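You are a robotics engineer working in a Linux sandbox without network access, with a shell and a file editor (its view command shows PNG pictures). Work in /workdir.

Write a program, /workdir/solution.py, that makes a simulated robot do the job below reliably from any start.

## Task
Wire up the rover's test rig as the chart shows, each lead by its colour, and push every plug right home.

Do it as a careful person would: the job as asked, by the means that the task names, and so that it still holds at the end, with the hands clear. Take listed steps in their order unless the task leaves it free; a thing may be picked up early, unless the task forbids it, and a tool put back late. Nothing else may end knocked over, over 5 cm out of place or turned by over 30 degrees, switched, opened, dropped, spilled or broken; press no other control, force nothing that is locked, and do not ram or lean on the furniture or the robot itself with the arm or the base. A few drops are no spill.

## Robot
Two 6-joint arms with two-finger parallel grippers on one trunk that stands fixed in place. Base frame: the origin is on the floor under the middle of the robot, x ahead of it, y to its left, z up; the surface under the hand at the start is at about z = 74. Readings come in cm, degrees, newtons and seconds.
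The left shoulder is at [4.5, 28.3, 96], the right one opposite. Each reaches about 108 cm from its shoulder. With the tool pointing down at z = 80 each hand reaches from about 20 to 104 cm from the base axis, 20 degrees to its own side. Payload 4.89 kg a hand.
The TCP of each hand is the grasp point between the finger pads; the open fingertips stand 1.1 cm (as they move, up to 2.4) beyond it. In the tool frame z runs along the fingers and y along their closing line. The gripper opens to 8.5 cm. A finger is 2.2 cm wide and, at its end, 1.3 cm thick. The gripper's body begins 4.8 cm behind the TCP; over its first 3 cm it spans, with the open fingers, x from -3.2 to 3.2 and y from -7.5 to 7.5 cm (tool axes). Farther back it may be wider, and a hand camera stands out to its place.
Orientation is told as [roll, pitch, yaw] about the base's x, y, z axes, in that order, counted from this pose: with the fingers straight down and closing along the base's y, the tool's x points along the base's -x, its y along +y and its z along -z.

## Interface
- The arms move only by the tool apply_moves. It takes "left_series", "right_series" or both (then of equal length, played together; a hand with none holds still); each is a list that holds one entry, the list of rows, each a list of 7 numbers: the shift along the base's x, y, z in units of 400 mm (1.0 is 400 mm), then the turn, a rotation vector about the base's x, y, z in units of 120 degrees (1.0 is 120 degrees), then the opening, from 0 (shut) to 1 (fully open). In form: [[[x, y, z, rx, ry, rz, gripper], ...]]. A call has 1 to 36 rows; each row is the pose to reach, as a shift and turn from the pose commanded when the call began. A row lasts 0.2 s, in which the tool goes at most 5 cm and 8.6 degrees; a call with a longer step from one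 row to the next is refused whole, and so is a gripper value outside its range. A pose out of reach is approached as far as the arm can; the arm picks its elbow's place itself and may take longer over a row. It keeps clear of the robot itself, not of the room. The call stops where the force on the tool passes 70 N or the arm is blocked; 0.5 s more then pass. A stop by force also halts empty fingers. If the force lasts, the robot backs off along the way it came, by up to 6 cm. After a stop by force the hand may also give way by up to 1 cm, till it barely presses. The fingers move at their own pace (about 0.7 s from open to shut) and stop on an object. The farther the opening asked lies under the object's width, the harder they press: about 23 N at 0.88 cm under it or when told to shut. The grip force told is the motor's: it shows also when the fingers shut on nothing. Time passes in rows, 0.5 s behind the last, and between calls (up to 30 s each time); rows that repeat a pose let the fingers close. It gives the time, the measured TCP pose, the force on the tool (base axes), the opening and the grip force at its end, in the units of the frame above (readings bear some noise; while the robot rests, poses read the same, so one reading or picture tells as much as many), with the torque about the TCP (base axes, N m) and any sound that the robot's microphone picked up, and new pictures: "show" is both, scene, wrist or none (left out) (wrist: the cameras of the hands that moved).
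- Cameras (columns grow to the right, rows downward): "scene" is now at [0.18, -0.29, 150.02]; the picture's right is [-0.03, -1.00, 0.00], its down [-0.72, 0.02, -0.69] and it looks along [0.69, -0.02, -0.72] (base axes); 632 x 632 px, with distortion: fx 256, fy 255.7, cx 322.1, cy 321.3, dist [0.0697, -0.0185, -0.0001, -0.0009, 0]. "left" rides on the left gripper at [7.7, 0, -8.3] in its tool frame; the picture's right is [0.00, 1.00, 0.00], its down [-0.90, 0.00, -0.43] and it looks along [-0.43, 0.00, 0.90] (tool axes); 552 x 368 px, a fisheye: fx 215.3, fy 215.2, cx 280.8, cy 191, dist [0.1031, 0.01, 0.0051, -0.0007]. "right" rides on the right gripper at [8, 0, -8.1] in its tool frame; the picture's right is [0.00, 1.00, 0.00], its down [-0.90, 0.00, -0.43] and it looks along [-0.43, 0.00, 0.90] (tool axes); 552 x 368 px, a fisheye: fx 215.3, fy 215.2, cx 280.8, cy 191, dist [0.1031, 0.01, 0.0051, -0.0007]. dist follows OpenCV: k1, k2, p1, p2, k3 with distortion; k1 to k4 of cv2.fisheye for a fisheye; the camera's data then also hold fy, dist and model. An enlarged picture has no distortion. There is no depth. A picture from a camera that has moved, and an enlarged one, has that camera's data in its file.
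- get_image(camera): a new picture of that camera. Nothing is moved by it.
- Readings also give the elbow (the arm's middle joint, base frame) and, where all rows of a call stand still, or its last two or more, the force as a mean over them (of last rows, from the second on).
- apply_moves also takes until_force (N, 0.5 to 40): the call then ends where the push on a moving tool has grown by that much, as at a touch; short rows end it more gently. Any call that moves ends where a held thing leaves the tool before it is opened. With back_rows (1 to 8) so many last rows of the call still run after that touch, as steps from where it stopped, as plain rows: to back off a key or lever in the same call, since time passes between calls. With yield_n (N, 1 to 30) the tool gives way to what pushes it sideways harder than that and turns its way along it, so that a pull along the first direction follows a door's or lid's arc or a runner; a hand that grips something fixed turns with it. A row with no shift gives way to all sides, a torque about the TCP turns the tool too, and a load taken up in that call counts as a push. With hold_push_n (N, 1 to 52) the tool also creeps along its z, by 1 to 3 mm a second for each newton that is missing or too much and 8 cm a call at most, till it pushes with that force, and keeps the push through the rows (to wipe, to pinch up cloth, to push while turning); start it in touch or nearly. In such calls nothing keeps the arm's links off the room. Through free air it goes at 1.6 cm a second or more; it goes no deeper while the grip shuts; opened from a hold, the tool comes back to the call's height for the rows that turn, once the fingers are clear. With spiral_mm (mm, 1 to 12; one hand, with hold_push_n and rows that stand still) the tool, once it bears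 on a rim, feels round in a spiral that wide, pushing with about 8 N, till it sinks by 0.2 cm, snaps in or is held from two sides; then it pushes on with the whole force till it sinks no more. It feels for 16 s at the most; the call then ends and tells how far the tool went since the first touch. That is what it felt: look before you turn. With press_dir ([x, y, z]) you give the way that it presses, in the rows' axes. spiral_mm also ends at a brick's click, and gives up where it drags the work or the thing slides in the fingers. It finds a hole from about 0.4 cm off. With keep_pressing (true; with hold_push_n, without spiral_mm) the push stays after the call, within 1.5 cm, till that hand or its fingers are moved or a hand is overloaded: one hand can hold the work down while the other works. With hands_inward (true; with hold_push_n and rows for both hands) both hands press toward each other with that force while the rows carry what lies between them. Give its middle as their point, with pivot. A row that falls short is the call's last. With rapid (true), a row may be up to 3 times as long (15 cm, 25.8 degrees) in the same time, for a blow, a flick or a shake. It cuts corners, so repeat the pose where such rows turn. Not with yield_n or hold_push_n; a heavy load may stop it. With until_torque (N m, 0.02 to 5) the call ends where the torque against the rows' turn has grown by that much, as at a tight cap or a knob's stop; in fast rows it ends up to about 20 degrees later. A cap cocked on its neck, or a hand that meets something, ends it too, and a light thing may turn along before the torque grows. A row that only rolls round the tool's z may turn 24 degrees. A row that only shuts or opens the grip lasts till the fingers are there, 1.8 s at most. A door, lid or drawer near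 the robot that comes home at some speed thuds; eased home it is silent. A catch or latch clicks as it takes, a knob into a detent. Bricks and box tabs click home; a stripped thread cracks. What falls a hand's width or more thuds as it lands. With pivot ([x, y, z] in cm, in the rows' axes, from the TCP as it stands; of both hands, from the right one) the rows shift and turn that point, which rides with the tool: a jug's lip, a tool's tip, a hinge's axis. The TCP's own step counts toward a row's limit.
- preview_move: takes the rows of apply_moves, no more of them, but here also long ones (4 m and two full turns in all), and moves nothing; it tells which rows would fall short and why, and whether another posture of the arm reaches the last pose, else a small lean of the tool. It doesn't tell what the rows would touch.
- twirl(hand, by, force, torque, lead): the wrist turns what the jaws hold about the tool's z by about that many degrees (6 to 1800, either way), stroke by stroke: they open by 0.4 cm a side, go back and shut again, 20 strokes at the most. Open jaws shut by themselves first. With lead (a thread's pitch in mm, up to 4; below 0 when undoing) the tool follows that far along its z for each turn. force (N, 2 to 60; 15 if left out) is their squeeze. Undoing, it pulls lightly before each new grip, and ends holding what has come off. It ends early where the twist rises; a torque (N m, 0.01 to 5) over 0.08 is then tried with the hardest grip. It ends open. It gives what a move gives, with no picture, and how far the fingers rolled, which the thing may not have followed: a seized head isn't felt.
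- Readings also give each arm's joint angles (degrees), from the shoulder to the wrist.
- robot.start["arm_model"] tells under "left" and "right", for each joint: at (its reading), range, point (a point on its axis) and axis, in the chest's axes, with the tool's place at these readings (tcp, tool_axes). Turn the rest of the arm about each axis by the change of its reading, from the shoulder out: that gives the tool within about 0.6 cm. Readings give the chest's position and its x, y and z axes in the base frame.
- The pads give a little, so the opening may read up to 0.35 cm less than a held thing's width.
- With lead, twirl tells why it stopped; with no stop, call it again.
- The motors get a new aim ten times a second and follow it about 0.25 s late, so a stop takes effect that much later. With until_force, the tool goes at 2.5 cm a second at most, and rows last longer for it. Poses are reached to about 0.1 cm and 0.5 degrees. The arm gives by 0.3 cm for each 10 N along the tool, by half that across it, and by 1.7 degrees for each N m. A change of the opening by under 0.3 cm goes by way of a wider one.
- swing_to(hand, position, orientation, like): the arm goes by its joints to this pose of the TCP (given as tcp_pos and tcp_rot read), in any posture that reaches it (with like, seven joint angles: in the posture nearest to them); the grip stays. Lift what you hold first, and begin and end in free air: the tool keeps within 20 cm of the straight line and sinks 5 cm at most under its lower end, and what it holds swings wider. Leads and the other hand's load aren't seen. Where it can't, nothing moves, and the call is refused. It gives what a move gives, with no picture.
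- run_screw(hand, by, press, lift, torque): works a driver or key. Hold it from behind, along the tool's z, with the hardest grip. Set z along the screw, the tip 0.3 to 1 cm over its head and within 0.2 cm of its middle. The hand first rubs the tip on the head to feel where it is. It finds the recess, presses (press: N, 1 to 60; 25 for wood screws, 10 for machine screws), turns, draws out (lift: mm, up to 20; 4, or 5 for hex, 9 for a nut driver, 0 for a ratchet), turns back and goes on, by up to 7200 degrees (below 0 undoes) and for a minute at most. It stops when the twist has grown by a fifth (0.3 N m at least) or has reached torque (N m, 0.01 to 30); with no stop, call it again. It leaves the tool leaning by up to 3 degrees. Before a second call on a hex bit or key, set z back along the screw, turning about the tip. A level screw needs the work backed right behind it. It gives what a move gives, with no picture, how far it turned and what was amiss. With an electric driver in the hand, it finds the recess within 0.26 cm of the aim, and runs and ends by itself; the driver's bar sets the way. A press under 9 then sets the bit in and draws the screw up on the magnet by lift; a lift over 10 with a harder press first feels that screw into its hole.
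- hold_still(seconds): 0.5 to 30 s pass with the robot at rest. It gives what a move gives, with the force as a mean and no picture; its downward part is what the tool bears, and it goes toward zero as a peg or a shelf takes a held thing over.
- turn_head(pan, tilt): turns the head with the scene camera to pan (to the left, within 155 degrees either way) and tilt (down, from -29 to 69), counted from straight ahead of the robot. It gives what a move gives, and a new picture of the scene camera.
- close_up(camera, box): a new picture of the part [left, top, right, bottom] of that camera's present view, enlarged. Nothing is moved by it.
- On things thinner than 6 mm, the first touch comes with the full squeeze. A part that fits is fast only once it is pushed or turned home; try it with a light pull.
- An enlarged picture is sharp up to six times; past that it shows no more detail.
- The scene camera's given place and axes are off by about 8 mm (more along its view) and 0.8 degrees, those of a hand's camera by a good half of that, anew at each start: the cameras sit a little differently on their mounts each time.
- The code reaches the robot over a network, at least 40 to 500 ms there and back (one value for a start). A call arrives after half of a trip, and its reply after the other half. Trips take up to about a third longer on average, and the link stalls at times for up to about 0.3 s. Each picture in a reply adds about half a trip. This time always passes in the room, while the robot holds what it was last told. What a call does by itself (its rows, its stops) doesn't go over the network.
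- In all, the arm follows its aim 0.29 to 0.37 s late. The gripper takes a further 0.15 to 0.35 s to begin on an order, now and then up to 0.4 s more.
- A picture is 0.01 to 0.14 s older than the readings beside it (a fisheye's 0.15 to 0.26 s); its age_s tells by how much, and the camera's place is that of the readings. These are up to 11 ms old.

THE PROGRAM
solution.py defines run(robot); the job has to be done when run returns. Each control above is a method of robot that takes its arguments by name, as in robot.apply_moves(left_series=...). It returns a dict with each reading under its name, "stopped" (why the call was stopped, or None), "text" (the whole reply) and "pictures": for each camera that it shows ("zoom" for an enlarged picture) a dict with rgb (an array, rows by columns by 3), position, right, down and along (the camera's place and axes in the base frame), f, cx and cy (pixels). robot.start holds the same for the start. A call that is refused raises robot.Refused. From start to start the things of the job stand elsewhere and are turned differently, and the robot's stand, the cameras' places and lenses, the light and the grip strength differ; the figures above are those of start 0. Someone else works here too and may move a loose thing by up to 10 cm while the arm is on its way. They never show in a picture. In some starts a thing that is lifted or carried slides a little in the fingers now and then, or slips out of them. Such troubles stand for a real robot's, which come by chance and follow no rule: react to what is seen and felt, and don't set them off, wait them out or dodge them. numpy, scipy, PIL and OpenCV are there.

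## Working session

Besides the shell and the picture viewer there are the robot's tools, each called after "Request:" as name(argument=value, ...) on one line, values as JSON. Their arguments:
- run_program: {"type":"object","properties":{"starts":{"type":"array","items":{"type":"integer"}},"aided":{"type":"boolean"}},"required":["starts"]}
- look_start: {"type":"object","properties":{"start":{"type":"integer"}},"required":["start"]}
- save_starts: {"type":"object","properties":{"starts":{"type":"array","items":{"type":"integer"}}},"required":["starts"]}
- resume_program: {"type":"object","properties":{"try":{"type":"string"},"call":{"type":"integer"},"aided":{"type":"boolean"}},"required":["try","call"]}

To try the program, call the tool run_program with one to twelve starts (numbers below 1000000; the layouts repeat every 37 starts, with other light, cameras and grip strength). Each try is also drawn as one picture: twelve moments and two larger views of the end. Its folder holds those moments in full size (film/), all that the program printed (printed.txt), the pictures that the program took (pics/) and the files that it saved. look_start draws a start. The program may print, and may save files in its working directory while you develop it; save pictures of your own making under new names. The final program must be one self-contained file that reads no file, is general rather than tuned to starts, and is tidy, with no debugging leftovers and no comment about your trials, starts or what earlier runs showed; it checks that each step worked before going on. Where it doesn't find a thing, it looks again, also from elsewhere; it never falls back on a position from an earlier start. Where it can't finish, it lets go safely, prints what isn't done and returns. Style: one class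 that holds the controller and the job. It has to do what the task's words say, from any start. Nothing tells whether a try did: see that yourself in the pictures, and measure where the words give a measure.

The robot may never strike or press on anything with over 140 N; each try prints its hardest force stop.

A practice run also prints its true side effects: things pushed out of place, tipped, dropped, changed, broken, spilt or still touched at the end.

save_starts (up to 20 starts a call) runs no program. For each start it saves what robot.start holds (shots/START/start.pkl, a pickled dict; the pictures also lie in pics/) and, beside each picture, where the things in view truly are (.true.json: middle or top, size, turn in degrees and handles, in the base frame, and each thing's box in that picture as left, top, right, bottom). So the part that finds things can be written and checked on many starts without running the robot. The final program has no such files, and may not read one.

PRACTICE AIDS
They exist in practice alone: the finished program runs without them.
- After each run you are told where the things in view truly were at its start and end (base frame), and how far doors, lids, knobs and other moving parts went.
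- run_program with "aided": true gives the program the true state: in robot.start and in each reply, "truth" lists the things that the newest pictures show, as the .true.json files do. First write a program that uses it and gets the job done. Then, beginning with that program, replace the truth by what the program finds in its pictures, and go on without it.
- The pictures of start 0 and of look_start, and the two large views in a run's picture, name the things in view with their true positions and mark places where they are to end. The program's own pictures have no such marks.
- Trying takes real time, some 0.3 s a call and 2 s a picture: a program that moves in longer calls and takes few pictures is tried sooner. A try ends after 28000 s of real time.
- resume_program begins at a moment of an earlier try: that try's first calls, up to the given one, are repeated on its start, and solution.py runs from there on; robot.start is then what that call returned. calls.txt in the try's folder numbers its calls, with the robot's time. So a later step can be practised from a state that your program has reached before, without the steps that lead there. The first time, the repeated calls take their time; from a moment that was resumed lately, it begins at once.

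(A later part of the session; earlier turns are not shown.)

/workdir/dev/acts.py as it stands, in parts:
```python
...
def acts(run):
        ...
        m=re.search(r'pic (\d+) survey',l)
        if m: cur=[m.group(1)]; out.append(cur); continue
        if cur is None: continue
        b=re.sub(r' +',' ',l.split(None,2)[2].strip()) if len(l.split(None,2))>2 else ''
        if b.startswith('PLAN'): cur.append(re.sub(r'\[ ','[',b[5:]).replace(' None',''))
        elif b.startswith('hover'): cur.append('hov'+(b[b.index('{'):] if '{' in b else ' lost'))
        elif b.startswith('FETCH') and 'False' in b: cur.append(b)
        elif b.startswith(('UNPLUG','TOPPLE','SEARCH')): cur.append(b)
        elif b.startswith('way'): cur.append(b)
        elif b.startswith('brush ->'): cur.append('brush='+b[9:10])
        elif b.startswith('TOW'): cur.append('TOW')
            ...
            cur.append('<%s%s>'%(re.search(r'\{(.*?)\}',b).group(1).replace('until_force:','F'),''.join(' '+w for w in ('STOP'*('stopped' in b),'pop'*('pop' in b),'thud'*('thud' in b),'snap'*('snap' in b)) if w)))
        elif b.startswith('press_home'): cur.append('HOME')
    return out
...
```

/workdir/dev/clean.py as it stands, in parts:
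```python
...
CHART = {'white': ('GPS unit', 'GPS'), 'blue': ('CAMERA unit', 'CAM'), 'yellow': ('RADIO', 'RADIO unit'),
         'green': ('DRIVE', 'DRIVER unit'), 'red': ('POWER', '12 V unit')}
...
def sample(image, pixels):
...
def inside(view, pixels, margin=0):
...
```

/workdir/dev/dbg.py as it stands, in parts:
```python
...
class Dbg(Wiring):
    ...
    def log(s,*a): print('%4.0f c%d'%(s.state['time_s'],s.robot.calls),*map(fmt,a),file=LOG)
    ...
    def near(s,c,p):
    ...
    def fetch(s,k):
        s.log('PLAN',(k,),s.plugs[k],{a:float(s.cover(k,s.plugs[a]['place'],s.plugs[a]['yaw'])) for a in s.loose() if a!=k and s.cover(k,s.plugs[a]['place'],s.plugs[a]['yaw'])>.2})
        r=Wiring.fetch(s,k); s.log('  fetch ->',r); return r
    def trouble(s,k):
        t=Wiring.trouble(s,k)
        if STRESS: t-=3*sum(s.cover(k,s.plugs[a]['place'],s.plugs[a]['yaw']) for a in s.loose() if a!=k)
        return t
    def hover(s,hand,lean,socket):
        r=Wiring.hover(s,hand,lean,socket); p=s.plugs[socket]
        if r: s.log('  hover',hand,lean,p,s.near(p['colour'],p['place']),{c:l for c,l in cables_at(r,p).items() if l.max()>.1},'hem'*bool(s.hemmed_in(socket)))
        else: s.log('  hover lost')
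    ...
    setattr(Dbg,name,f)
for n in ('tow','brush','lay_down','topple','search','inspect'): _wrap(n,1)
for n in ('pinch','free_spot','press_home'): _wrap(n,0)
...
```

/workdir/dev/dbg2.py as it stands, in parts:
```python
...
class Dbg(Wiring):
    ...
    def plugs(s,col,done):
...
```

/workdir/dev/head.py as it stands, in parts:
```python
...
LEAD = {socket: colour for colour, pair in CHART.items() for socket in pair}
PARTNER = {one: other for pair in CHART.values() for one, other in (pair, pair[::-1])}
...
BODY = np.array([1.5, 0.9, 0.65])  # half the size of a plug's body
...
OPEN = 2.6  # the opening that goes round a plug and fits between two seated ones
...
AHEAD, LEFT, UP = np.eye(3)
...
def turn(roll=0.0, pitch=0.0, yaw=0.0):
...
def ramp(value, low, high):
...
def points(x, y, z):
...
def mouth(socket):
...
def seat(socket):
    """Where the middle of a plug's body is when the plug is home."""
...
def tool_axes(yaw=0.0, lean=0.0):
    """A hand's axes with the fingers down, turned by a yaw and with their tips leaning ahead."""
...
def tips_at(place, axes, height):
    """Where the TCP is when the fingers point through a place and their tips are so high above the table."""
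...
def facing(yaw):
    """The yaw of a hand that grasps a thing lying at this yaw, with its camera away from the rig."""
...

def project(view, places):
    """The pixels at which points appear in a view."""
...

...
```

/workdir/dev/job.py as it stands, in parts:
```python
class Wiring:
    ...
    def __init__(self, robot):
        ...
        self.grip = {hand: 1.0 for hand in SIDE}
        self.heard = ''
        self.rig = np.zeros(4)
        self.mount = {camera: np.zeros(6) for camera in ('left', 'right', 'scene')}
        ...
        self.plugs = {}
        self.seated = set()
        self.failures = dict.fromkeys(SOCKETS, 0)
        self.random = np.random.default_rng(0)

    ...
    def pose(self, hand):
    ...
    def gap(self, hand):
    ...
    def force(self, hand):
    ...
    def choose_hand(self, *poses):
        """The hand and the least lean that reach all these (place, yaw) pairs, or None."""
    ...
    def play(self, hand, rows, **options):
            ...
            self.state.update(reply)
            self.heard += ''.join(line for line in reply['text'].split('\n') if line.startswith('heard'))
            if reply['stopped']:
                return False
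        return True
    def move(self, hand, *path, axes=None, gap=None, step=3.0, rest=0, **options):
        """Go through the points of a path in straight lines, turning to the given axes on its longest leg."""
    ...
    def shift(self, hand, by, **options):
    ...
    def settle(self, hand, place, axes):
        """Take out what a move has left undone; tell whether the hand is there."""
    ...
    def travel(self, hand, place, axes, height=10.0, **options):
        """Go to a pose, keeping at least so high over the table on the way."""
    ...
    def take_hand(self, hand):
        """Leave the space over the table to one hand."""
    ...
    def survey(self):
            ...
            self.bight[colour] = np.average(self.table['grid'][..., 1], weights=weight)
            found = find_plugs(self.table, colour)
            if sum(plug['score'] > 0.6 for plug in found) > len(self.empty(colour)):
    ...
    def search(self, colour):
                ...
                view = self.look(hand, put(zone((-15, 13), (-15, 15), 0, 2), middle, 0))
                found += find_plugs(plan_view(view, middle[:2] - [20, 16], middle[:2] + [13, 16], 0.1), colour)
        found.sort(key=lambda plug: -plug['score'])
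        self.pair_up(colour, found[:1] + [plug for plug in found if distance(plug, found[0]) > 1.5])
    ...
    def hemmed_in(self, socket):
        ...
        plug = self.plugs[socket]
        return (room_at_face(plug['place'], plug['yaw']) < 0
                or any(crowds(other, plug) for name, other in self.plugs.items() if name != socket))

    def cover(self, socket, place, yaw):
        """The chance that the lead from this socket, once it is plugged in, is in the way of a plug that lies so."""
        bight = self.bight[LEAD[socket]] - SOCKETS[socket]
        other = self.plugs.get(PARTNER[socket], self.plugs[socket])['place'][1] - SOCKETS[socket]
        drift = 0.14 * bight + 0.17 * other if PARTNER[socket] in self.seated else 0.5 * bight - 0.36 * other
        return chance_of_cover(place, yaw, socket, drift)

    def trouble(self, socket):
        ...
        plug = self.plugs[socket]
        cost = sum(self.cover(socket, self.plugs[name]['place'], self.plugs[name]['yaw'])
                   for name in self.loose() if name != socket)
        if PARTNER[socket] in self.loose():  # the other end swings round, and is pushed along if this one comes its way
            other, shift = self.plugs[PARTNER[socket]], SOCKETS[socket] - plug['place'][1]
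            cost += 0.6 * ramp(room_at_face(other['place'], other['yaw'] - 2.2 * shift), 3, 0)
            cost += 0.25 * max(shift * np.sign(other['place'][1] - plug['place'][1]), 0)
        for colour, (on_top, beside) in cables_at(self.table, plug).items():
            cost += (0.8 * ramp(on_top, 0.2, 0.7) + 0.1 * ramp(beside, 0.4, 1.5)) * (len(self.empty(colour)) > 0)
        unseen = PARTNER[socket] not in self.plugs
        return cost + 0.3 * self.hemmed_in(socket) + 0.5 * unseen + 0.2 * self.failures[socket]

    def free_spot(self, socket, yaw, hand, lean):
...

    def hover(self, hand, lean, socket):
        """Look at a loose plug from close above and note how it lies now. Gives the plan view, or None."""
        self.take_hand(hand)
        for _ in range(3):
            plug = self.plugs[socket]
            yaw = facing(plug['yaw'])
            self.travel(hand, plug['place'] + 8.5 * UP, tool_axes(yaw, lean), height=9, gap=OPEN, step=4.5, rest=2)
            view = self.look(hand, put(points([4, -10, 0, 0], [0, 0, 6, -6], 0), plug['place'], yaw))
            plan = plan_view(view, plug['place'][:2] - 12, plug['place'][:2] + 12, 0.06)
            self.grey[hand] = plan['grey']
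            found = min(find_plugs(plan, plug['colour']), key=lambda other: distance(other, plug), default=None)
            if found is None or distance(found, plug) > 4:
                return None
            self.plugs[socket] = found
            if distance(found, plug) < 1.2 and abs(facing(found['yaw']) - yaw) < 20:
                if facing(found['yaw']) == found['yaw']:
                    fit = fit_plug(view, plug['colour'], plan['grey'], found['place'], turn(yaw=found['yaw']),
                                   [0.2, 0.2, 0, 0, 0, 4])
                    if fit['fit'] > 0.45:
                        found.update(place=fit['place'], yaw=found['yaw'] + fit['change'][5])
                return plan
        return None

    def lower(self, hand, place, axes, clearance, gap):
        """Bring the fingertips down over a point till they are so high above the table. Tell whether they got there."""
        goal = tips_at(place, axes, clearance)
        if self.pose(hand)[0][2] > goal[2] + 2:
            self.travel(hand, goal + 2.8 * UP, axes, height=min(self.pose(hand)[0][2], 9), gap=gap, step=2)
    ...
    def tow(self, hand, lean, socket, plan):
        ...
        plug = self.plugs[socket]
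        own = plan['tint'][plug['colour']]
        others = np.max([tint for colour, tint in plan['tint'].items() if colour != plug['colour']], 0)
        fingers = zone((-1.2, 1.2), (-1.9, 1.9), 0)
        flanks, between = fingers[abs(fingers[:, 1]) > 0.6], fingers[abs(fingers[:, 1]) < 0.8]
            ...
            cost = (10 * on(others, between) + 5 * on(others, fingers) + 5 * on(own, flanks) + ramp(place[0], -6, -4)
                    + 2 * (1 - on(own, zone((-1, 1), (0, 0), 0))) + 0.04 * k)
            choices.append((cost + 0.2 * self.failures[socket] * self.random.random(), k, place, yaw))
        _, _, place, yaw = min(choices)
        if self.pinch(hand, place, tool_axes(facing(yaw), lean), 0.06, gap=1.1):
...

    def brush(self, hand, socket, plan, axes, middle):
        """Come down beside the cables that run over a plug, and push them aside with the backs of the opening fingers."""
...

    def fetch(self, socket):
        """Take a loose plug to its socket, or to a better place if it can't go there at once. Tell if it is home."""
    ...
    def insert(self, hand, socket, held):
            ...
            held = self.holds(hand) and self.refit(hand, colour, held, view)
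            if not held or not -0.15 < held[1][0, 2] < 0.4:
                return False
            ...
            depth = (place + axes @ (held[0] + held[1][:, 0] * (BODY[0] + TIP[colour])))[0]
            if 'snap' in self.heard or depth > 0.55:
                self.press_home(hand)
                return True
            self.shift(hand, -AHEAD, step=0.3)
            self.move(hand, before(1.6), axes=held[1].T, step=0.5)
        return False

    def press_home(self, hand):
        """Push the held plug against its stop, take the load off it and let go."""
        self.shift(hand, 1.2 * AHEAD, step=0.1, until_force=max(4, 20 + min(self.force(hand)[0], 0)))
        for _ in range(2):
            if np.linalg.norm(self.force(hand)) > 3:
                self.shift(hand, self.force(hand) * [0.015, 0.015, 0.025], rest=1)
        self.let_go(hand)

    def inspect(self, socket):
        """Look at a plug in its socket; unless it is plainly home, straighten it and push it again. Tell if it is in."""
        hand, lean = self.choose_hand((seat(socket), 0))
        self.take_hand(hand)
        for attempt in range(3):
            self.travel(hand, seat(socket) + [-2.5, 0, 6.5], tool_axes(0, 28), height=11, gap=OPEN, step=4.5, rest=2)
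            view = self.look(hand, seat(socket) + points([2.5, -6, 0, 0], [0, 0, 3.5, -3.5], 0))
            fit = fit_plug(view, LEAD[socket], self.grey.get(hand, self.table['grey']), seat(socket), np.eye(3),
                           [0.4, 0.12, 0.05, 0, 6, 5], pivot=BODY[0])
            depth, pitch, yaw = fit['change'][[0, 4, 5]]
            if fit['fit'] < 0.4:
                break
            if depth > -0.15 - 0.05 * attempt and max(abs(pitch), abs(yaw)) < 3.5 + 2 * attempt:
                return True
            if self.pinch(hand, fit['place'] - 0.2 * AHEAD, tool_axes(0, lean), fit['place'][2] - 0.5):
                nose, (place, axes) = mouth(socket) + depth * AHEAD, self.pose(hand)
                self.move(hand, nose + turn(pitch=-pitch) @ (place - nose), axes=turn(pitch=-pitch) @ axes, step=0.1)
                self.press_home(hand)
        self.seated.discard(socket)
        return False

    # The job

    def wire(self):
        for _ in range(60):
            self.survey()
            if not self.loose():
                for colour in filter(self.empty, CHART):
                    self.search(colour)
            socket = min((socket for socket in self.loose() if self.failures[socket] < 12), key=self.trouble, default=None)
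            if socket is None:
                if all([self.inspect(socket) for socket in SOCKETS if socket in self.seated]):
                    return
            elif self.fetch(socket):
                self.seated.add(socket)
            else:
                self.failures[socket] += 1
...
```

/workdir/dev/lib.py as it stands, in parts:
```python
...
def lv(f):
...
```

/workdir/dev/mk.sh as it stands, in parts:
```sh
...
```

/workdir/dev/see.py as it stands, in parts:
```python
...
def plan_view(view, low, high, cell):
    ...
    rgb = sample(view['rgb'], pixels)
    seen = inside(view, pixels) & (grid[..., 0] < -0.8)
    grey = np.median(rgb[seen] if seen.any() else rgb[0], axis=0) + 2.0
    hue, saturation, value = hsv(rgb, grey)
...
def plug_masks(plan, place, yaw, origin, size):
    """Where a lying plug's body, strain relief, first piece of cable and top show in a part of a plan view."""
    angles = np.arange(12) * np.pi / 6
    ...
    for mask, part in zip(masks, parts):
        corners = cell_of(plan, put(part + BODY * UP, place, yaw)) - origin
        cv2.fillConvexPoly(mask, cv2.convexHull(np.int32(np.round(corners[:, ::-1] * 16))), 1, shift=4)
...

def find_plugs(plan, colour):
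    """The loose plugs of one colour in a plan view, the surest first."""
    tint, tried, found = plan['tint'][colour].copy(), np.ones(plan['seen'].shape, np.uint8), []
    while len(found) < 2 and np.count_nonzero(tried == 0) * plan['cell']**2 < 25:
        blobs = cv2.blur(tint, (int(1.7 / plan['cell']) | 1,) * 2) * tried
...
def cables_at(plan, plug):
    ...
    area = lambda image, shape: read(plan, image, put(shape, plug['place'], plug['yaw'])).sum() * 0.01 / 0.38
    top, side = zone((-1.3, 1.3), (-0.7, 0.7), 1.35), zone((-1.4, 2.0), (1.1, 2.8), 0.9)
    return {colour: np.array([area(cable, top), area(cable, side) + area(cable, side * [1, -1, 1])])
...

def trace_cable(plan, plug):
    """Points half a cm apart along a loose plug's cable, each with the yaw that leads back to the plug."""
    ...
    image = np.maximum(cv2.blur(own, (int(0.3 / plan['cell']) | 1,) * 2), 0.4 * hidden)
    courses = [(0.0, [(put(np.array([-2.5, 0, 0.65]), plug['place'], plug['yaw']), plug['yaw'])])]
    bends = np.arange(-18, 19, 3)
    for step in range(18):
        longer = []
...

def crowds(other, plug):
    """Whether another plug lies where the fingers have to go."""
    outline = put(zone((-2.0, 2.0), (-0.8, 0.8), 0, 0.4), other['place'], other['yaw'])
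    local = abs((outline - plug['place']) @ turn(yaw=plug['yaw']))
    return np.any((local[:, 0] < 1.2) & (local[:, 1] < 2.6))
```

```bash
cd /workdir/dev; grep -c "pop" ../runs/014_start*/log.txt | tr '\n' ' '; grep -h "pop" ../runs/014_start*/log.txt | sed -e 's/stopped in row.*heard/STOP/' | cut -c1-160; cp job.py job_v3.py; cp see.py see_v3.py; cp head.py head_v3.py
python3 - <<'E'
s=open('job.py').read()
def rep(a,b,n=1):
    global s
    assert s.count(a)==n,(a,s.count(a))
    s=s.replace(a,b)

# planner
rep('''        return (room_at_face(plug['place'], plug['yaw']) < 0
                or any(crowds(other, plug) for name, other in self.plugs.items() if name != socket))
''','''        return (room_at_face(plug['place'], plug['yaw']) < 0
                or any(crowds(other, plug, name in self.seated) for name, other in self.plugs.items() if name != socket))
''')
rep('''    def cover(self, socket, place, yaw):
        """The chance that the lead from this socket, once it is plugged in, is in the way of a plug that lies so."""
''','''    def harm(self, socket, plug):
        """How badly the lead from this socket, once it is plugged in, is likely to bar the way to a loose plug."""
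''')
rep('''        return chance_of_cover(place, yaw, socket, drift)
''','''        return chance_of_cover(plug['place'], plug['yaw'], socket, drift) * np.interp(plug['place'][0], [-9, -7], [0.3, 1])
''')
rep('''        cost = sum(self.cover(socket, self.plugs[name]['place'], self.plugs[name]['yaw'])
                   for name in self.loose() if name != socket)
''','''        cost = sum(self.harm(socket, self.plugs[name]) for name in self.loose() if name != socket)
''')
rep('''            cost += 0.6 * ramp(room_at_face(other['place'], other['yaw'] - 2.2 * shift), 3, 0)
            cost += 0.25 * max(shift * np.sign(other['place'][1] - plug['place'][1]), 0)
''','''            cost += 0.2 + 0.5 * ramp(room_at_face(other['place'], other['yaw'] - 2.2 * shift), 3, 0)
            cost += 0.15 * max(shift * np.sign(other['place'][1] - plug['place'][1]), 0)
''')
rep('''            cost += (0.8 * ramp(on_top, 0.2, 0.7) + 0.1 * ramp(beside, 0.4, 1.5)) * (len(self.empty(colour)) > 0)
        unseen = PARTNER[socket] not in self.plugs
        return cost + 0.3 * self.hemmed_in(socket) + 0.5 * unseen + 0.2 * self.failures[socket]
''','''            cost += (0.3 * ramp(on_top, 0.2, 0.7) + 0.03 * ramp(beside, 0.4, 1.5)) * (len(self.empty(colour)) > 0)
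        unseen = PARTNER[socket] not in self.plugs
        return cost + 0.1 * self.hemmed_in(socket) + 0.5 * unseen + 0.1 * max(self.failures[socket] - 1, 0)
''')

# hover
a=s.index('    def hover('); b=s.index('    def lower(')
s=s[:a]+'''    def hover(self, hand, lean, socket):
        """Look at a loose plug from close above and note how it lies now. Gives the plan view and if it shows the plug."""
        self.take_hand(hand)
        for _ in range(3):
            plug = self.plugs[socket]
            yaw = facing(plug['yaw'])
            self.travel(hand, plug['place'] + 8.5 * UP, tool_axes(yaw, lean), height=9, gap=OPEN, step=4.5, rest=2)
            view = self.look(hand, put(points([4, -13, 0, 0], [0, 0, 7.5, -7.5], 0), plug['place'], yaw))
            plan = plan_view(view, plug['place'][:2] - 14, plug['place'][:2] + 14, 0.06)
            self.grey[hand] = plan['grey']
            found = min(find_plugs(plan, plug['colour']), key=lambda other: distance(other, plug), default=None)
            if found is None or distance(found, plug) > 4:
                break
            self.plugs[socket] = found
            if distance(found, plug) < 1.2 and abs(facing(found['yaw']) - yaw) < 20:
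                self.refine(hand, found, view, [0.2, 0.2, 0, 0, 0, 4])
                return plan, True
        return plan, False

    def refine(self, hand, plug, view, spread):
        """Measure a lying plug's place and yaw on its outline, if the view shows it from behind."""
        if facing(plug['yaw']) == plug['yaw']:
            fit = fit_plug(view, plug['colour'], self.grey[hand], plug['place'], turn(yaw=plug['yaw']), spread)
            if fit['fit'] > 0.45:
                plug.update(place=fit['place'], yaw=plug['yaw'] + fit['change'][5])

'''+s[b:]

rep('''                    + 2 * (1 - on(own, zone((-1, 1), (0, 0), 0))) + 0.04 * k)
''','''                    + 2 * (1 - on(own, zone((-1, 1), (0, 0), 0))) + 0.04 * k
                    + 4 * any(crowds(self.plugs[name], dict(place=place, yaw=yaw), True) for name in self.seated))
''')

a=s.index('    def brush('); b=s.index('    def fetch(')
s=s[:a]+'''    def brush(self, hand, lean, socket, plan):
        """Come down beside the cables that run over a plug, and push them aside with the backs of the opening fingers."""
        plug, tries, height = self.plugs[socket], self.failures[socket], 2 * BODY[2] + 0.12
        offset = turn(yaw=plug['yaw']) @ way_in(plan, plug, min(tries, 3) * self.random.uniform(-1, 1, 3))
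        middle, axes = grip_on(plug, lean)
        self.move(hand, gap=0)
        if not self.lower(hand, middle + offset, axes, height, 0):
            return False
        self.move(hand, tips_at(middle, axes, height), gap=0, step=0.3, until_force=4)
        self.move(hand, gap=OPEN)
        self.refine(hand, plug, self.look_at_grip(hand), [0.5, 0.4, 0, 0, 0, 8])
        middle, axes = grip_on(plug, lean)
        self.settle(hand, tips_at(middle, axes, height), axes)
        return True

    def grasp(self, hand, lean, socket):
        """Take a loose plug by its body, and give how it sits in the fingers. If that fails, free it for later."""
        plan, seen = self.hover(hand, lean, socket)
        plug, tries = self.plugs[socket], self.failures[socket]
        if not seen or self.hemmed_in(socket) != (tries % 4 == 3):
            if seen or tries:
                self.tow(hand, lean, socket, plan)
            return None
        tangled = np.max(list(cables_at(plan, plug).values())) > 0.3
        if tangled and not self.brush(hand, lean, socket, plan):
            return None
        if not self.pinch(hand, *grip_on(plug, lean), 0.48 if tangled else 0.14):
            return None
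        place, axes = self.pose(hand)
        held = ((plug['place'] - place) @ axes * [1, 0, 1], tool_axes(0, lean).T)
        if 1.05 < self.gap(hand) <= 1.55:
            self.topple(hand, lean, socket)
            return None
        if self.holds(hand) and facing(plug['yaw']) == plug['yaw']:
            view = self.look_at_grip(hand)
            held = self.refit(hand, plug['colour'], held, view)
            if tangled:
                plan = plan_view(view, plug['place'][:2] - 6, plug['place'][:2] + 6, 0.06)
                held = held if max(lengths[0] for lengths in cables_at(plan, plug).values()) < 0.8 else None
        if not held or not self.holds(hand):
            self.let_go(hand)
            return None
        if tangled:
            back = place + 0.3 * UP - 2.5 * turn(yaw=plug['yaw'])[:, 0]
            self.move(hand, place + 0.3 * UP, back, step=0.4, until_force=3)
        return held

    def draw_back(self, socket):
        """Tow a loose plug away from the rig."""
        hand, lean = self.choose_hand((self.plugs[socket]['place'], facing(self.plugs[socket]['yaw']))) or (None, 0)
        if hand:
            plan, seen = self.hover(hand, lean, socket)
            if seen:
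                self.tow(hand, lean, socket, plan)

'''+s[b:]

rep("not -0.15 < held[1][0, 2] < 0.4","not -0.15 < held[1][2, 0] < 0.5")
rep('''            if 'snap' in self.heard or depth > 0.55:
                self.press_home(hand)
                return True
            self.shift(hand, -AHEAD, step=0.3)
''','''            if ('snap' in self.heard or depth > 0.55) and self.press_home(hand):
                self.let_go(hand)
                return True
            self.shift(hand, -1.8 * AHEAD, step=0.3)
''')
a=s.index('    def press_home('); b=s.index('    # The job')
s=s[:a]+'''    def press_home(self, hand):
        """Push the held plug against its stop, harder till it snaps in, and take the load off it. Tell if it snapped."""
        for push in (20, 26, 32):
            snapped = 'snap' in self.heard
            self.shift(hand, 1.5 * AHEAD, step=0.1, until_force=max(4, push + min(self.force(hand)[0], 0)))
            for _ in range(2):
                if np.linalg.norm(self.force(hand)) > 2.5:
                    self.shift(hand, self.force(hand) * [0.015, 0.015, 0.025], rest=1)
            if snapped:
                break
        return 'snap' in self.heard

    def inspect(self, socket):
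        """Look at a plug in its socket. Unless it is plainly home, push it again, and at last take it out."""
        hand, lean = self.choose_hand((seat(socket), 0))
        self.take_hand(hand)
        for attempt in range(3):
            self.travel(hand, seat(socket) + [-2.5, 0, 6.5], tool_axes(0, 28), height=11, gap=OPEN, step=4.5, rest=2)
            view = self.look(hand, seat(socket) + points([2.5, -6, 0, 0], [0, 0, 3.5, -3.5], 0))
            fit = fit_plug(view, LEAD[socket], self.grey.get(hand, self.table['grey']), seat(socket), np.eye(3),
                           [0.4, 0.12, 0.05, 0, 6, 5], pivot=BODY[0])
            depth, pitch, yaw = fit['change'][[0, 4, 5]]
            if fit['fit'] < 0.4:
                break
            if depth > -0.28 and max(abs(pitch), abs(yaw)) < 6.5 and socket not in self.doubtful:
                return True
            self.doubtful.discard(socket)
            if not self.pinch(hand, (fit['place'] + seat(socket)) / 2, tool_axes(0, lean), fit['place'][2] - 0.5):
                continue
            if attempt < 2:
                nose, (place, axes) = mouth(socket) + depth * AHEAD, self.pose(hand)
                level = turn(pitch=-pitch * (abs(pitch) > 5))
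                self.move(hand, nose + level @ (place - nose), axes=level @ axes, step=0.1)
                self.press_home(hand)
                self.let_go(hand)
            else:
                self.shift(hand, -3 * AHEAD, step=0.2, until_force=30)
                self.lay_down(hand, self.free_spot(socket, 0, hand, lean), tool_axes(0, lean))
        self.seated.discard(socket)
        return False

'''+s[b:]
rep('''            self.heard += ''.join(line for line in reply['text'].split('\\n') if line.startswith('heard'))
''','''            sounds = ''.join(line for line in reply['text'].split('\\n') if line.startswith('heard'))
            self.heard += sounds
            if 'pop' in sounds:
                self.doubtful |= self.seated
''')
rep('''        self.seated = set()
''','''        self.seated = set()
        self.doubtful = set()
''')
rep('''            if not self.pinch(hand, (fit['place']''','''            self.heard = ''
            if not self.pinch(hand, (fit['place']''')
rep('''                    return
            elif self.fetch(socket):
''','''                    return
                continue
            barred = [name for name in self.loose() if name != socket and self.failures[name] < 2
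                      and self.harm(socket, self.plugs[name]) > 0.65]
            if barred:
                self.draw_back(barred[0])
                self.failures[barred[0]] += 1
            elif self.fetch(socket):
''')
open('job.py','w').write(s)

s=open('see.py').read()
rep("side = zone((-1.3, 1.3), (-0.7, 0.7), 1.35), zone((-1.4, 2.0), (1.1, 2.8), 0.9)","side = zone((-1.3, 1.3), (-0.7, 0.7), 1.35), zone((-1.4, 3.6), (1.1, 3.2), 1.2)")
rep('''def crowds(other, plug):
    """Whether another plug lies where the fingers have to go."""
    outline = put(zone((-2.0, 2.0), (-0.8, 0.8), 0, 0.4), other['place'], other['yaw'])
    local = abs((outline - plug['place']) @ turn(yaw=plug['yaw']))
    return np.any((local[:, 0] < 1.2) & (local[:, 1] < 2.6))
''','''def crowds(other, plug, seated):
    """Whether another plug, or the stiff end of a seated one's cable, is where the fingers have to go."""
    shape = np.vstack([zone((-2.0, 2.0), (-0.8, 0.8), 0, 0.4), zone((-4.0 if seated else -2.0, -2.0), (0, 0), 0, 0.4)])
    local = abs((put(shape, other['place'], other['yaw']) - plug['place']) @ turn(yaw=plug['yaw']))
    return np.any((local[:, 0] < 1.2) & (local[:, 1] < 2.6))
''')
a=s.index('def trace_cable'); 
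rep('''    courses = [(0.0, [(put(np.array([-2.5, 0, 0.65]), plug['place'], plug['yaw']), plug['yaw'])])]
''','''    courses = [(-abs(swing) / 60, [(put(np.array([-2.5, 0, 0.65]), plug['place'], yaw), yaw)])
               for swing in range(-180, 180, 12) for yaw in [(plug['yaw'] + swing + 180) % 360 - 180]]
''')
rep("for step in range(18):","for step in range(22):")
open('see.py','w').write(s)

s=open('head.py').read()
rep('''def project(view, places):''','''def grip_on(plug, lean):
    """The point round which the fingers shut on a lying plug, and the hand's axes."""
    return plug['place'] - 0.12 * turn(yaw=plug['yaw'])[:, 0], tool_axes(facing(plug['yaw']), lean)


def project(view, places):''')
open('head.py','w').write(s)

s=open('dbg.py').read()
rep("{a:float(s.cover(k,s.plugs[a]['place'],s.plugs[a]['yaw'])) for a in s.loose() if a!=k and s.cover(k,s.plugs[a]['place'],s.plugs[a]['yaw'])>.2}","{a:float(s.harm(k,s.plugs[a])) for a in s.loose() if a!=k and s.harm(k,s.plugs[a])>.15}")
rep("s.cover(k,s.plugs[a]['place'],s.plugs[a]['yaw']) for a","s.harm(k,s.plugs[a]) for a")
rep("if r: s.log('  hover',hand,lean,p,s.near(p['colour'],p['place']),{c:l for c,l in cables_at(r,p)","if r[1]: s.log('  hover',hand,lean,p,s.near(p['colour'],p['place']),{c:l for c,l in cables_at(r[0],p)")
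rep("'search','inspect')","'search','inspect','draw_back')")
open('dbg.py','w').write(s)
s=open('acts.py').read()
rep("('UNPLUG','TOPPLE','SEARCH')","('UNPLUG','TOPPLE','SEARCH','DRAW_BACK')")
rep("cur.append('HOME')","cur.append('HOME' if 'True' in b else 'NOSNAP')")
open('acts.py','w').write(s)
E
./mk.sh
```

```text
../runs/014_start1/log.txt:0 ../runs/014_start10/log.txt:0 ../runs/014_start12/log.txt:0 ../runs/014_start13/log.txt:0 ../runs/014_start15/log.txt:0 ../runs/014_start19/log.txt:0 ../runs/014_start2/log.txt:0 ../runs/014_start3/log.txt:0 ../runs/014_start7/log.txt:0 ../runs/014_start9/log.txt:0 
```

```bash
cd /workdir/dev; cat > t16.py <<'E'
exec(open('/workdir/dev/tl.py').read())
import glob
ims=[];L=[]
for r,ns,c in (('014_start7',(75,76,77,100,101,102),'red'),('014_start2',(41,42),'green')):
    for n in ns:
        v=lv('/workdir/runs/%s/%03d_search.pkl'%(r,n)); along=min((22,6,-12,-30),key=lambda a:min(abs(p[0][1]-a)+abs(p[0][0]+8) for p in v['tcp'].values()))
        m=np.array([-13.,along]); plan=plan_view(v,m-[20,16],m+[13,16],0.1); F=find_plugs(plan,c)
        im=np.clip(sample(v['rgb'],project(v,plan['grid']))*1.3*(0.4+0.6*plan['seen'][...,None]),0,255).astype(np.uint8)
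        for p in F: drawplug(im,plan,p)
        ims.append(cv2.resize(im[::-1,::-1],None,fx=1.3,fy=1.3)); L.append('%d %s'%(n,[round(p['score'],2) for p in F]))
sheet(ims,'o.png',cols=4,labels=L)
E
python3 t16.py
```

```text
(no output)
```

View /workdir/dev/o.png

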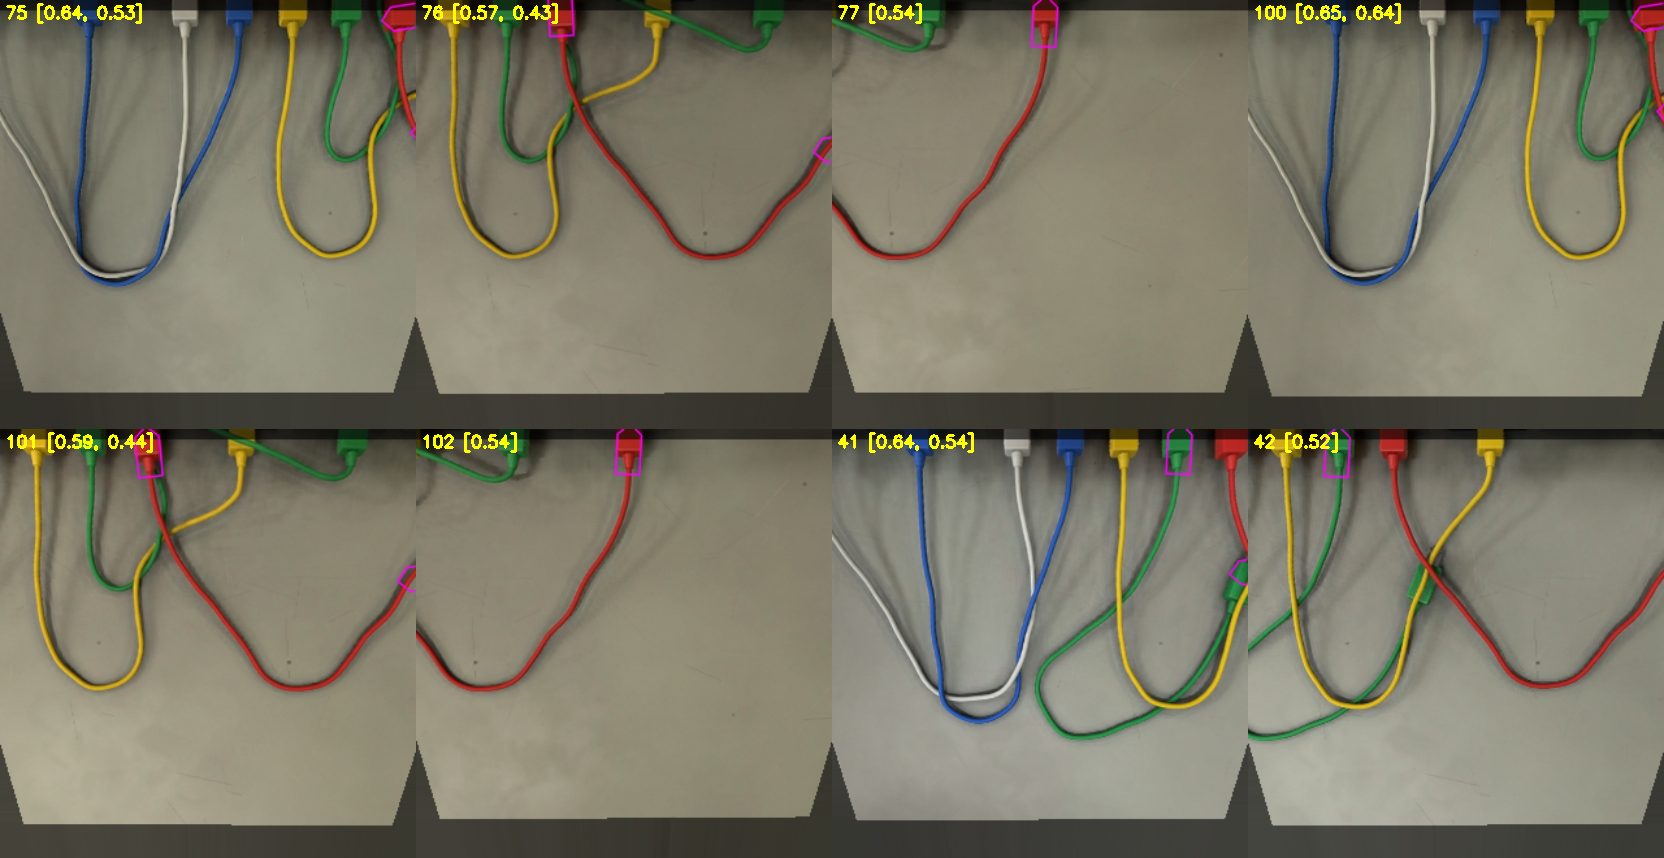

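```bash
cd /workdir/dev; python3 - <<'E'
s=open('see.py').read()
def rep(a,b,n=1):
    global s
    assert s.count(a)==n,(a,s.count(a))
    s=s.replace(a,b)
rep('''    courses = [(-abs(swing) / 60, [(put(np.array([-2.5, 0, 0.65]), plug['place'], yaw), yaw)])
               for swing in range(-180, 180, 12) for yaw in [(plug['yaw'] + swing + 180) % 360 - 180]]
''','''    courses = [(0.0, [(put(np.array([-2.5, 0, 0.65]), plug['place'], plug['yaw']), plug['yaw'])])]
''')
rep('''    seen = inside(view, pixels) & (grid[..., 0] < -0.8)
''','''    seen = np.pad((inside(view, pixels) & (grid[..., 0] < -0.8))[1:-1, 1:-1], 1)
''')
rep('''    tint, tried, found = plan['tint'][colour].copy(), np.ones(plan['seen'].shape, np.uint8), []
''','''    tint, tried, found = plan['tint'][colour], np.ones(plan['seen'].shape, np.uint8), []
    hidden = cv2.dilate(foreign(plan, colour), disc(0.12 / plan['cell']))
    tint = np.maximum(tint, np.minimum(cv2.morphologyEx(tint, cv2.MORPH_CLOSE, disc(0.6 / plan['cell'])), FILL * hidden))
''')
rep('''def find_plugs(plan, colour):''','''def foreign(plan, colour):
    """Where a plan view shows leads of any other colour."""
    return np.max([tint for other, tint in plan['tint'].items() if other != colour], axis=0)


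FILL = 0.8
def find_plugs(plan, colour):''')
rep('''    own = plan['tint'][plug['colour']]
    hidden = np.max([tint for colour, tint in plan['tint'].items() if colour != plug['colour']], axis=0)
''','''    own, hidden = plan['tint'][plug['colour']], foreign(plan, plug['colour'])
''')
open('see.py','w').write(s)
s=open('job.py').read()
rep('''        own = plan['tint'][plug['colour']]
        others = np.max([tint for colour, tint in plan['tint'].items() if colour != plug['colour']], 0)
''','''        own, others = plan['tint'][plug['colour']], foreign(plan, plug['colour'])
''')
open('job.py','w').write(s)
E
cat > t17.py <<'E'
exec(open('/workdir/dev/tl.py').read())
import glob,hashlib,multiprocessing as mp
F=sorted(glob.glob('/workdir/runs/01[124]_start*/*_survey.pkl'))
def job(f):
    global FILL
    v=lv(f); plan=plan_view(v,(-33,-48),(0,40),0.125); out=[]
    loose=[t for t in v['plugs'] if t['place'][2]<2.3]
    key=tuple(np.round([t['place'][:2] for t in loose]).ravel())
    for FILL in (0,0.8):
        res=[]
        for c in CHART:
            T=[t for t in loose if t['colour']==c]; P=find_plugs(plan,c); used=set()
            for t in T:
                d=[np.linalg.norm((p['place']-t['place'])[:2]) for p in P]
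                if d and min(d)<1.6:
                    k=int(np.argmin(d)); used.add(k); res.append(('hit',c,P[k]['score'],d[k],abs((P[k]['yaw']-t['yaw']+180)%360-180),t['place']))
                else: res.append(('miss',c,0,0,0,t['place']))
            res+=[('false',c,p['score'],k<len(T),0,p['place']) for k,p in enumerate(P) if k not in used]
        out.append(res)
    return f,key,out
cv2.setNumThreads(1)
with mp.Pool(2) as p: R=p.map(job,F,8)
seen=set();U=[]
for f,key,out in R:
    if (f.split('/')[-2],key) not in seen: seen.add((f.split('/')[-2],key)); U.append((f,out))
print(len(F),len(U))
for k in (0,1):
    A=[(f,r) for f,o in U for r in o[k]]
    H=np.array([r[2:5] for f,r in A if r[0]=='hit'])
    print('fill',k,'hits',len(H),'low',(H[:,0]<.6).sum(),'err>.6',(H[:,1]>.6).sum(),'yaw>20',(H[:,2]>20).sum(),'miss',sum(r[0]=='miss' for f,r in A),'false',sum(r[0]=='false' for f,r in A))
    for f,r in A:
        if r[0]!='hit' and k: print('  ',f[14:-11],r[0],r[1],'%.2f'%r[2],r[3],r[5])
E
time python3 t17.py
```

```text
Still running in the background as job /tmp/bash_jobs.1000/a07b060e0201 (pid 4420).
```

```bash
cat /tmp/bash_jobs.1000/a07b060e0201/stdout | cut -c1-120 | head -70; cat /tmp/bash_jobs.1000/a07b060e0201/stderr
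```

```text
597 504
fill 0 hits 2186 low 35 err>.6 40 yaw>20 38 miss 54 false 40
fill 1 hits 2221 low 62 err>.6 67 yaw>20 50 miss 19 false 37
   011_start3/055 miss green 0.00 0 [-28.24 -50.63   1.16]
   011_start3/055 false red 0.51 False [ -7.62 -29.75   0.65]
   011_start3/059 miss green 0.00 0 [-28.24 -50.63   1.16]
   011_start3/059 false red 0.46 False [-10.12 -28.62   0.65]
   011_start3/063 miss green 0.00 0 [-28.34 -50.64   1.16]
   011_start3/068 miss green 0.00 0 [-28.33 -50.43   1.06]
   011_start3/072 miss green 0.00 0 [-28.22 -50.43   1.16]
   012_start1/038 false blue 0.46 False [-2.88 14.38  0.65]
   012_start1/041 false blue 0.46 False [-2.88 14.38  0.65]
   012_start1/044 false blue 0.45 False [-2.75 14.38  0.65]
   012_start1/047 false blue 0.45 False [-2.75 14.38  0.65]
   012_start1/050 false blue 0.45 False [-2.75 14.38  0.65]
   012_start1/052 false blue 0.46 False [-2.62 14.    0.65]
   012_start1/056 false blue 0.46 False [-2.62 14.12  0.65]
   012_start1/058 false blue 0.45 False [-2.88 14.5   0.65]
   012_start1/062 false blue 0.46 False [-2.75 14.12  0.65]
   012_start1/064 false blue 0.45 False [-2.88 14.5   0.65]
   012_start1/068 false blue 0.46 False [-2.75 14.12  0.65]
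   012_start1/070 false blue 0.42 False [-2.38 14.75  0.65]
   012_start1/074 false blue 0.45 False [-2.75 14.    0.65]
   012_start1/076 false blue 0.43 False [-13.62  21.62   0.65]
   012_start1/078 false blue 0.46 False [-2.88 14.25  0.65]
   012_start1/089 false blue 0.56 False [-14.25  13.12   0.65]
   012_start1/091 false blue 0.49 False [-14.62  15.88   0.65]
   012_start1/095 false blue 0.46 False [-13.75  12.88   0.65]
   012_start1/098 false blue 0.45 False [-17.25  15.38   0.65]
   012_start10/025 false blue 0.47 False [-10.38  13.75   0.65]
   012_start10/029 false blue 0.45 False [-14.    17.38   0.65]
   012_start10/095 false blue 0.46 False [-14.75   0.75   0.65]
   012_start10/097 false blue 0.45 False [-12.38   4.25   0.65]
   012_start10/119 false blue 0.47 False [-7.88 14.88  0.65]
   012_start12/049 miss red 0.00 0 [-11.18 -15.86   2.19]
   012_start12/049 miss red 0.00 0 [-27.84 -43.42   0.79]
   012_start12/049 false red 0.71 True [ -9.62 -16.25   0.65]
   012_start12/051 miss red 0.00 0 [-27.84 -43.42   0.79]
   012_start12/054 miss red 0.00 0 [-27.84 -43.42   0.89]
   012_start12/056 miss red 0.00 0 [-26.94 -42.22   0.69]
   012_start12/058 miss red 0.00 0 [-28.74 -41.82   0.89]
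   012_start12/062 miss red 0.00 0 [-27.04 -41.82   0.69]
   012_start12/062 false red 0.45 True [-26.75 -39.62   0.65]
   012_start12/148 miss yellow 0.00 0 [ -5.92 -22.7    0.89]
   012_start12/148 false yellow 0.45 True [ -9.88 -19.25   0.65]
   012_start2/030 miss blue 0.00 0 [-15.86  21.96   1.96]
   012_start2/034 miss blue 0.00 0 [-15.86  21.96   1.96]
   012_start2/189 miss green 0.00 0 [-10.77 -10.28   0.66]
   012_start3/076 miss white 0.00 0 [-36.36  18.43 -10.47]
   012_start3/076 miss blue 0.00 0 [-37.17  17.23  -7.17]
   012_start3/076 miss blue 0.00 0 [-33.43  17.8   -8.07]
   012_start3/076 false blue 0.54 True [-27.75  14.12   0.65]
   012_start9/041 false yellow 0.44 False [-2.75 -0.5   0.65]
   012_start9/045 false yellow 0.42 False [-2.75 -0.5   0.65]
   012_start9/049 false yellow 0.43 False [-2.75 -0.5   0.65]
   014_start12/017 false blue 0.42 False [-3.    3.88  0.65]
   014_start12/021 false blue 0.43 False [-2.88  3.88  0.65]
   014_start12/038 false blue 0.42 False [-2.88  3.88  0.65]
   014_start7/059 false red 0.44 False [-2.62 -7.75  0.65]

real	10m37.330s
user	20m38.930s
sys	0m8.863s
```

```bash
cd /workdir/dev; python3 - <<'E'
s=open('see.py').read()
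def rep(a,b,n=1):
    global s
    assert s.count(a)==n,(a,s.count(a))
    s=s.replace(a,b)
rep("FILL = 0.8\n","")
rep("FILL * hidden","0.8 * hidden")
rep("put(part + BODY * UP, place, yaw)","put(part + place[2] * UP, place, yaw)")
rep("Where a lying plug's body,","Where a level plug's body,")
rep('''def find_plugs(plan, colour):
    """The loose plugs of one colour in a plan view, the surest first."""
''','''def find_plugs(plan, colour, seated):
    """The plugs of one colour in a plan view, but for those in the given sockets, the surest first."""
''')
rep('''    hidden = cv2.dilate(foreign(plan, colour), disc(0.12 / plan['cell']))
''','''    for socket in seated.intersection(CHART[colour]):
        tint = tint * (1 - cv2.dilate(plug_masks(plan, seat(socket), 0, 0, tint.shape)[:2].max(0), disc(0.2 / plan['cell'])))
    hidden = cv2.dilate(foreign(plan, colour), disc(0.12 / plan['cell']))
''')
open('see.py','w').write(s)
s=open('job.py').read()
rep("find_plugs(self.table, colour)","find_plugs(self.table, colour, self.seated)")
rep("                found += find_plugs(plan_view(view, middle[:2] - [20, 16], middle[:2] + [13, 16], 0.1), colour)\n",
"                plan = plan_view(view, middle[:2] - [20, 16], middle[:2] + [13, 16], 0.1)\n                found += find_plugs(plan, colour, self.seated)\n")
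rep("            found = min(find_plugs(plan, plug['colour']), key=lambda other: distance(other, plug), default=None)\n",
"            found = min(find_plugs(plan, plug['colour'], self.seated), key=lambda one: distance(one, plug), default=None)\n")
open('job.py','w').write(s)
E
./mk.sh; sed -i "s/F=find_plugs(plan,c)/F=find_plugs(plan,c,v['seated'])/" t16.py; python3 t16.py; python3 - <<'E'
exec(open('/workdir/dev/tl.py').read())
import glob
for r,ns,c in (('014_start7',(75,76,77,100,101,102),'red'),('014_start2',(41,42),'green')):
    for n in ns:
        v=lv('/workdir/runs/%s/%03d_search.pkl'%(r,n)); along=min((22,6,-12,-30),key=lambda a:min(abs(p[0][1]-a)+abs(p[0][0]+8) for p in v['tcp'].values()))
        m=np.array([-13.,along]); plan=plan_view(v,m-[20,16],m+[13,16],0.1); print(n,[(p['place'],p['yaw'],round(p['score'],2)) for p in find_plugs(plan,c,v['seated'])])
E
```

```text
75 [(array([-2.1 , -8.7 ,  0.65]), np.float64(3.0), 0.59)]
76 [(array([-1.6 , -7.3 ,  0.65]), np.float64(3.0), 0.57)]
77 []
100 [(array([-2.4 , -8.9 ,  0.65]), np.float64(6.0), 0.58)]
101 [(array([-2.5 , -7.6 ,  0.65]), np.float64(6.0), 0.59)]
102 []
41 [(array([-12.  ,  -9.6 ,   0.65]), np.float64(-21.0), 0.57)]
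42 [(array([-11.8 ,  -9.6 ,   0.65]), np.float64(-18.0), 0.56)]
```

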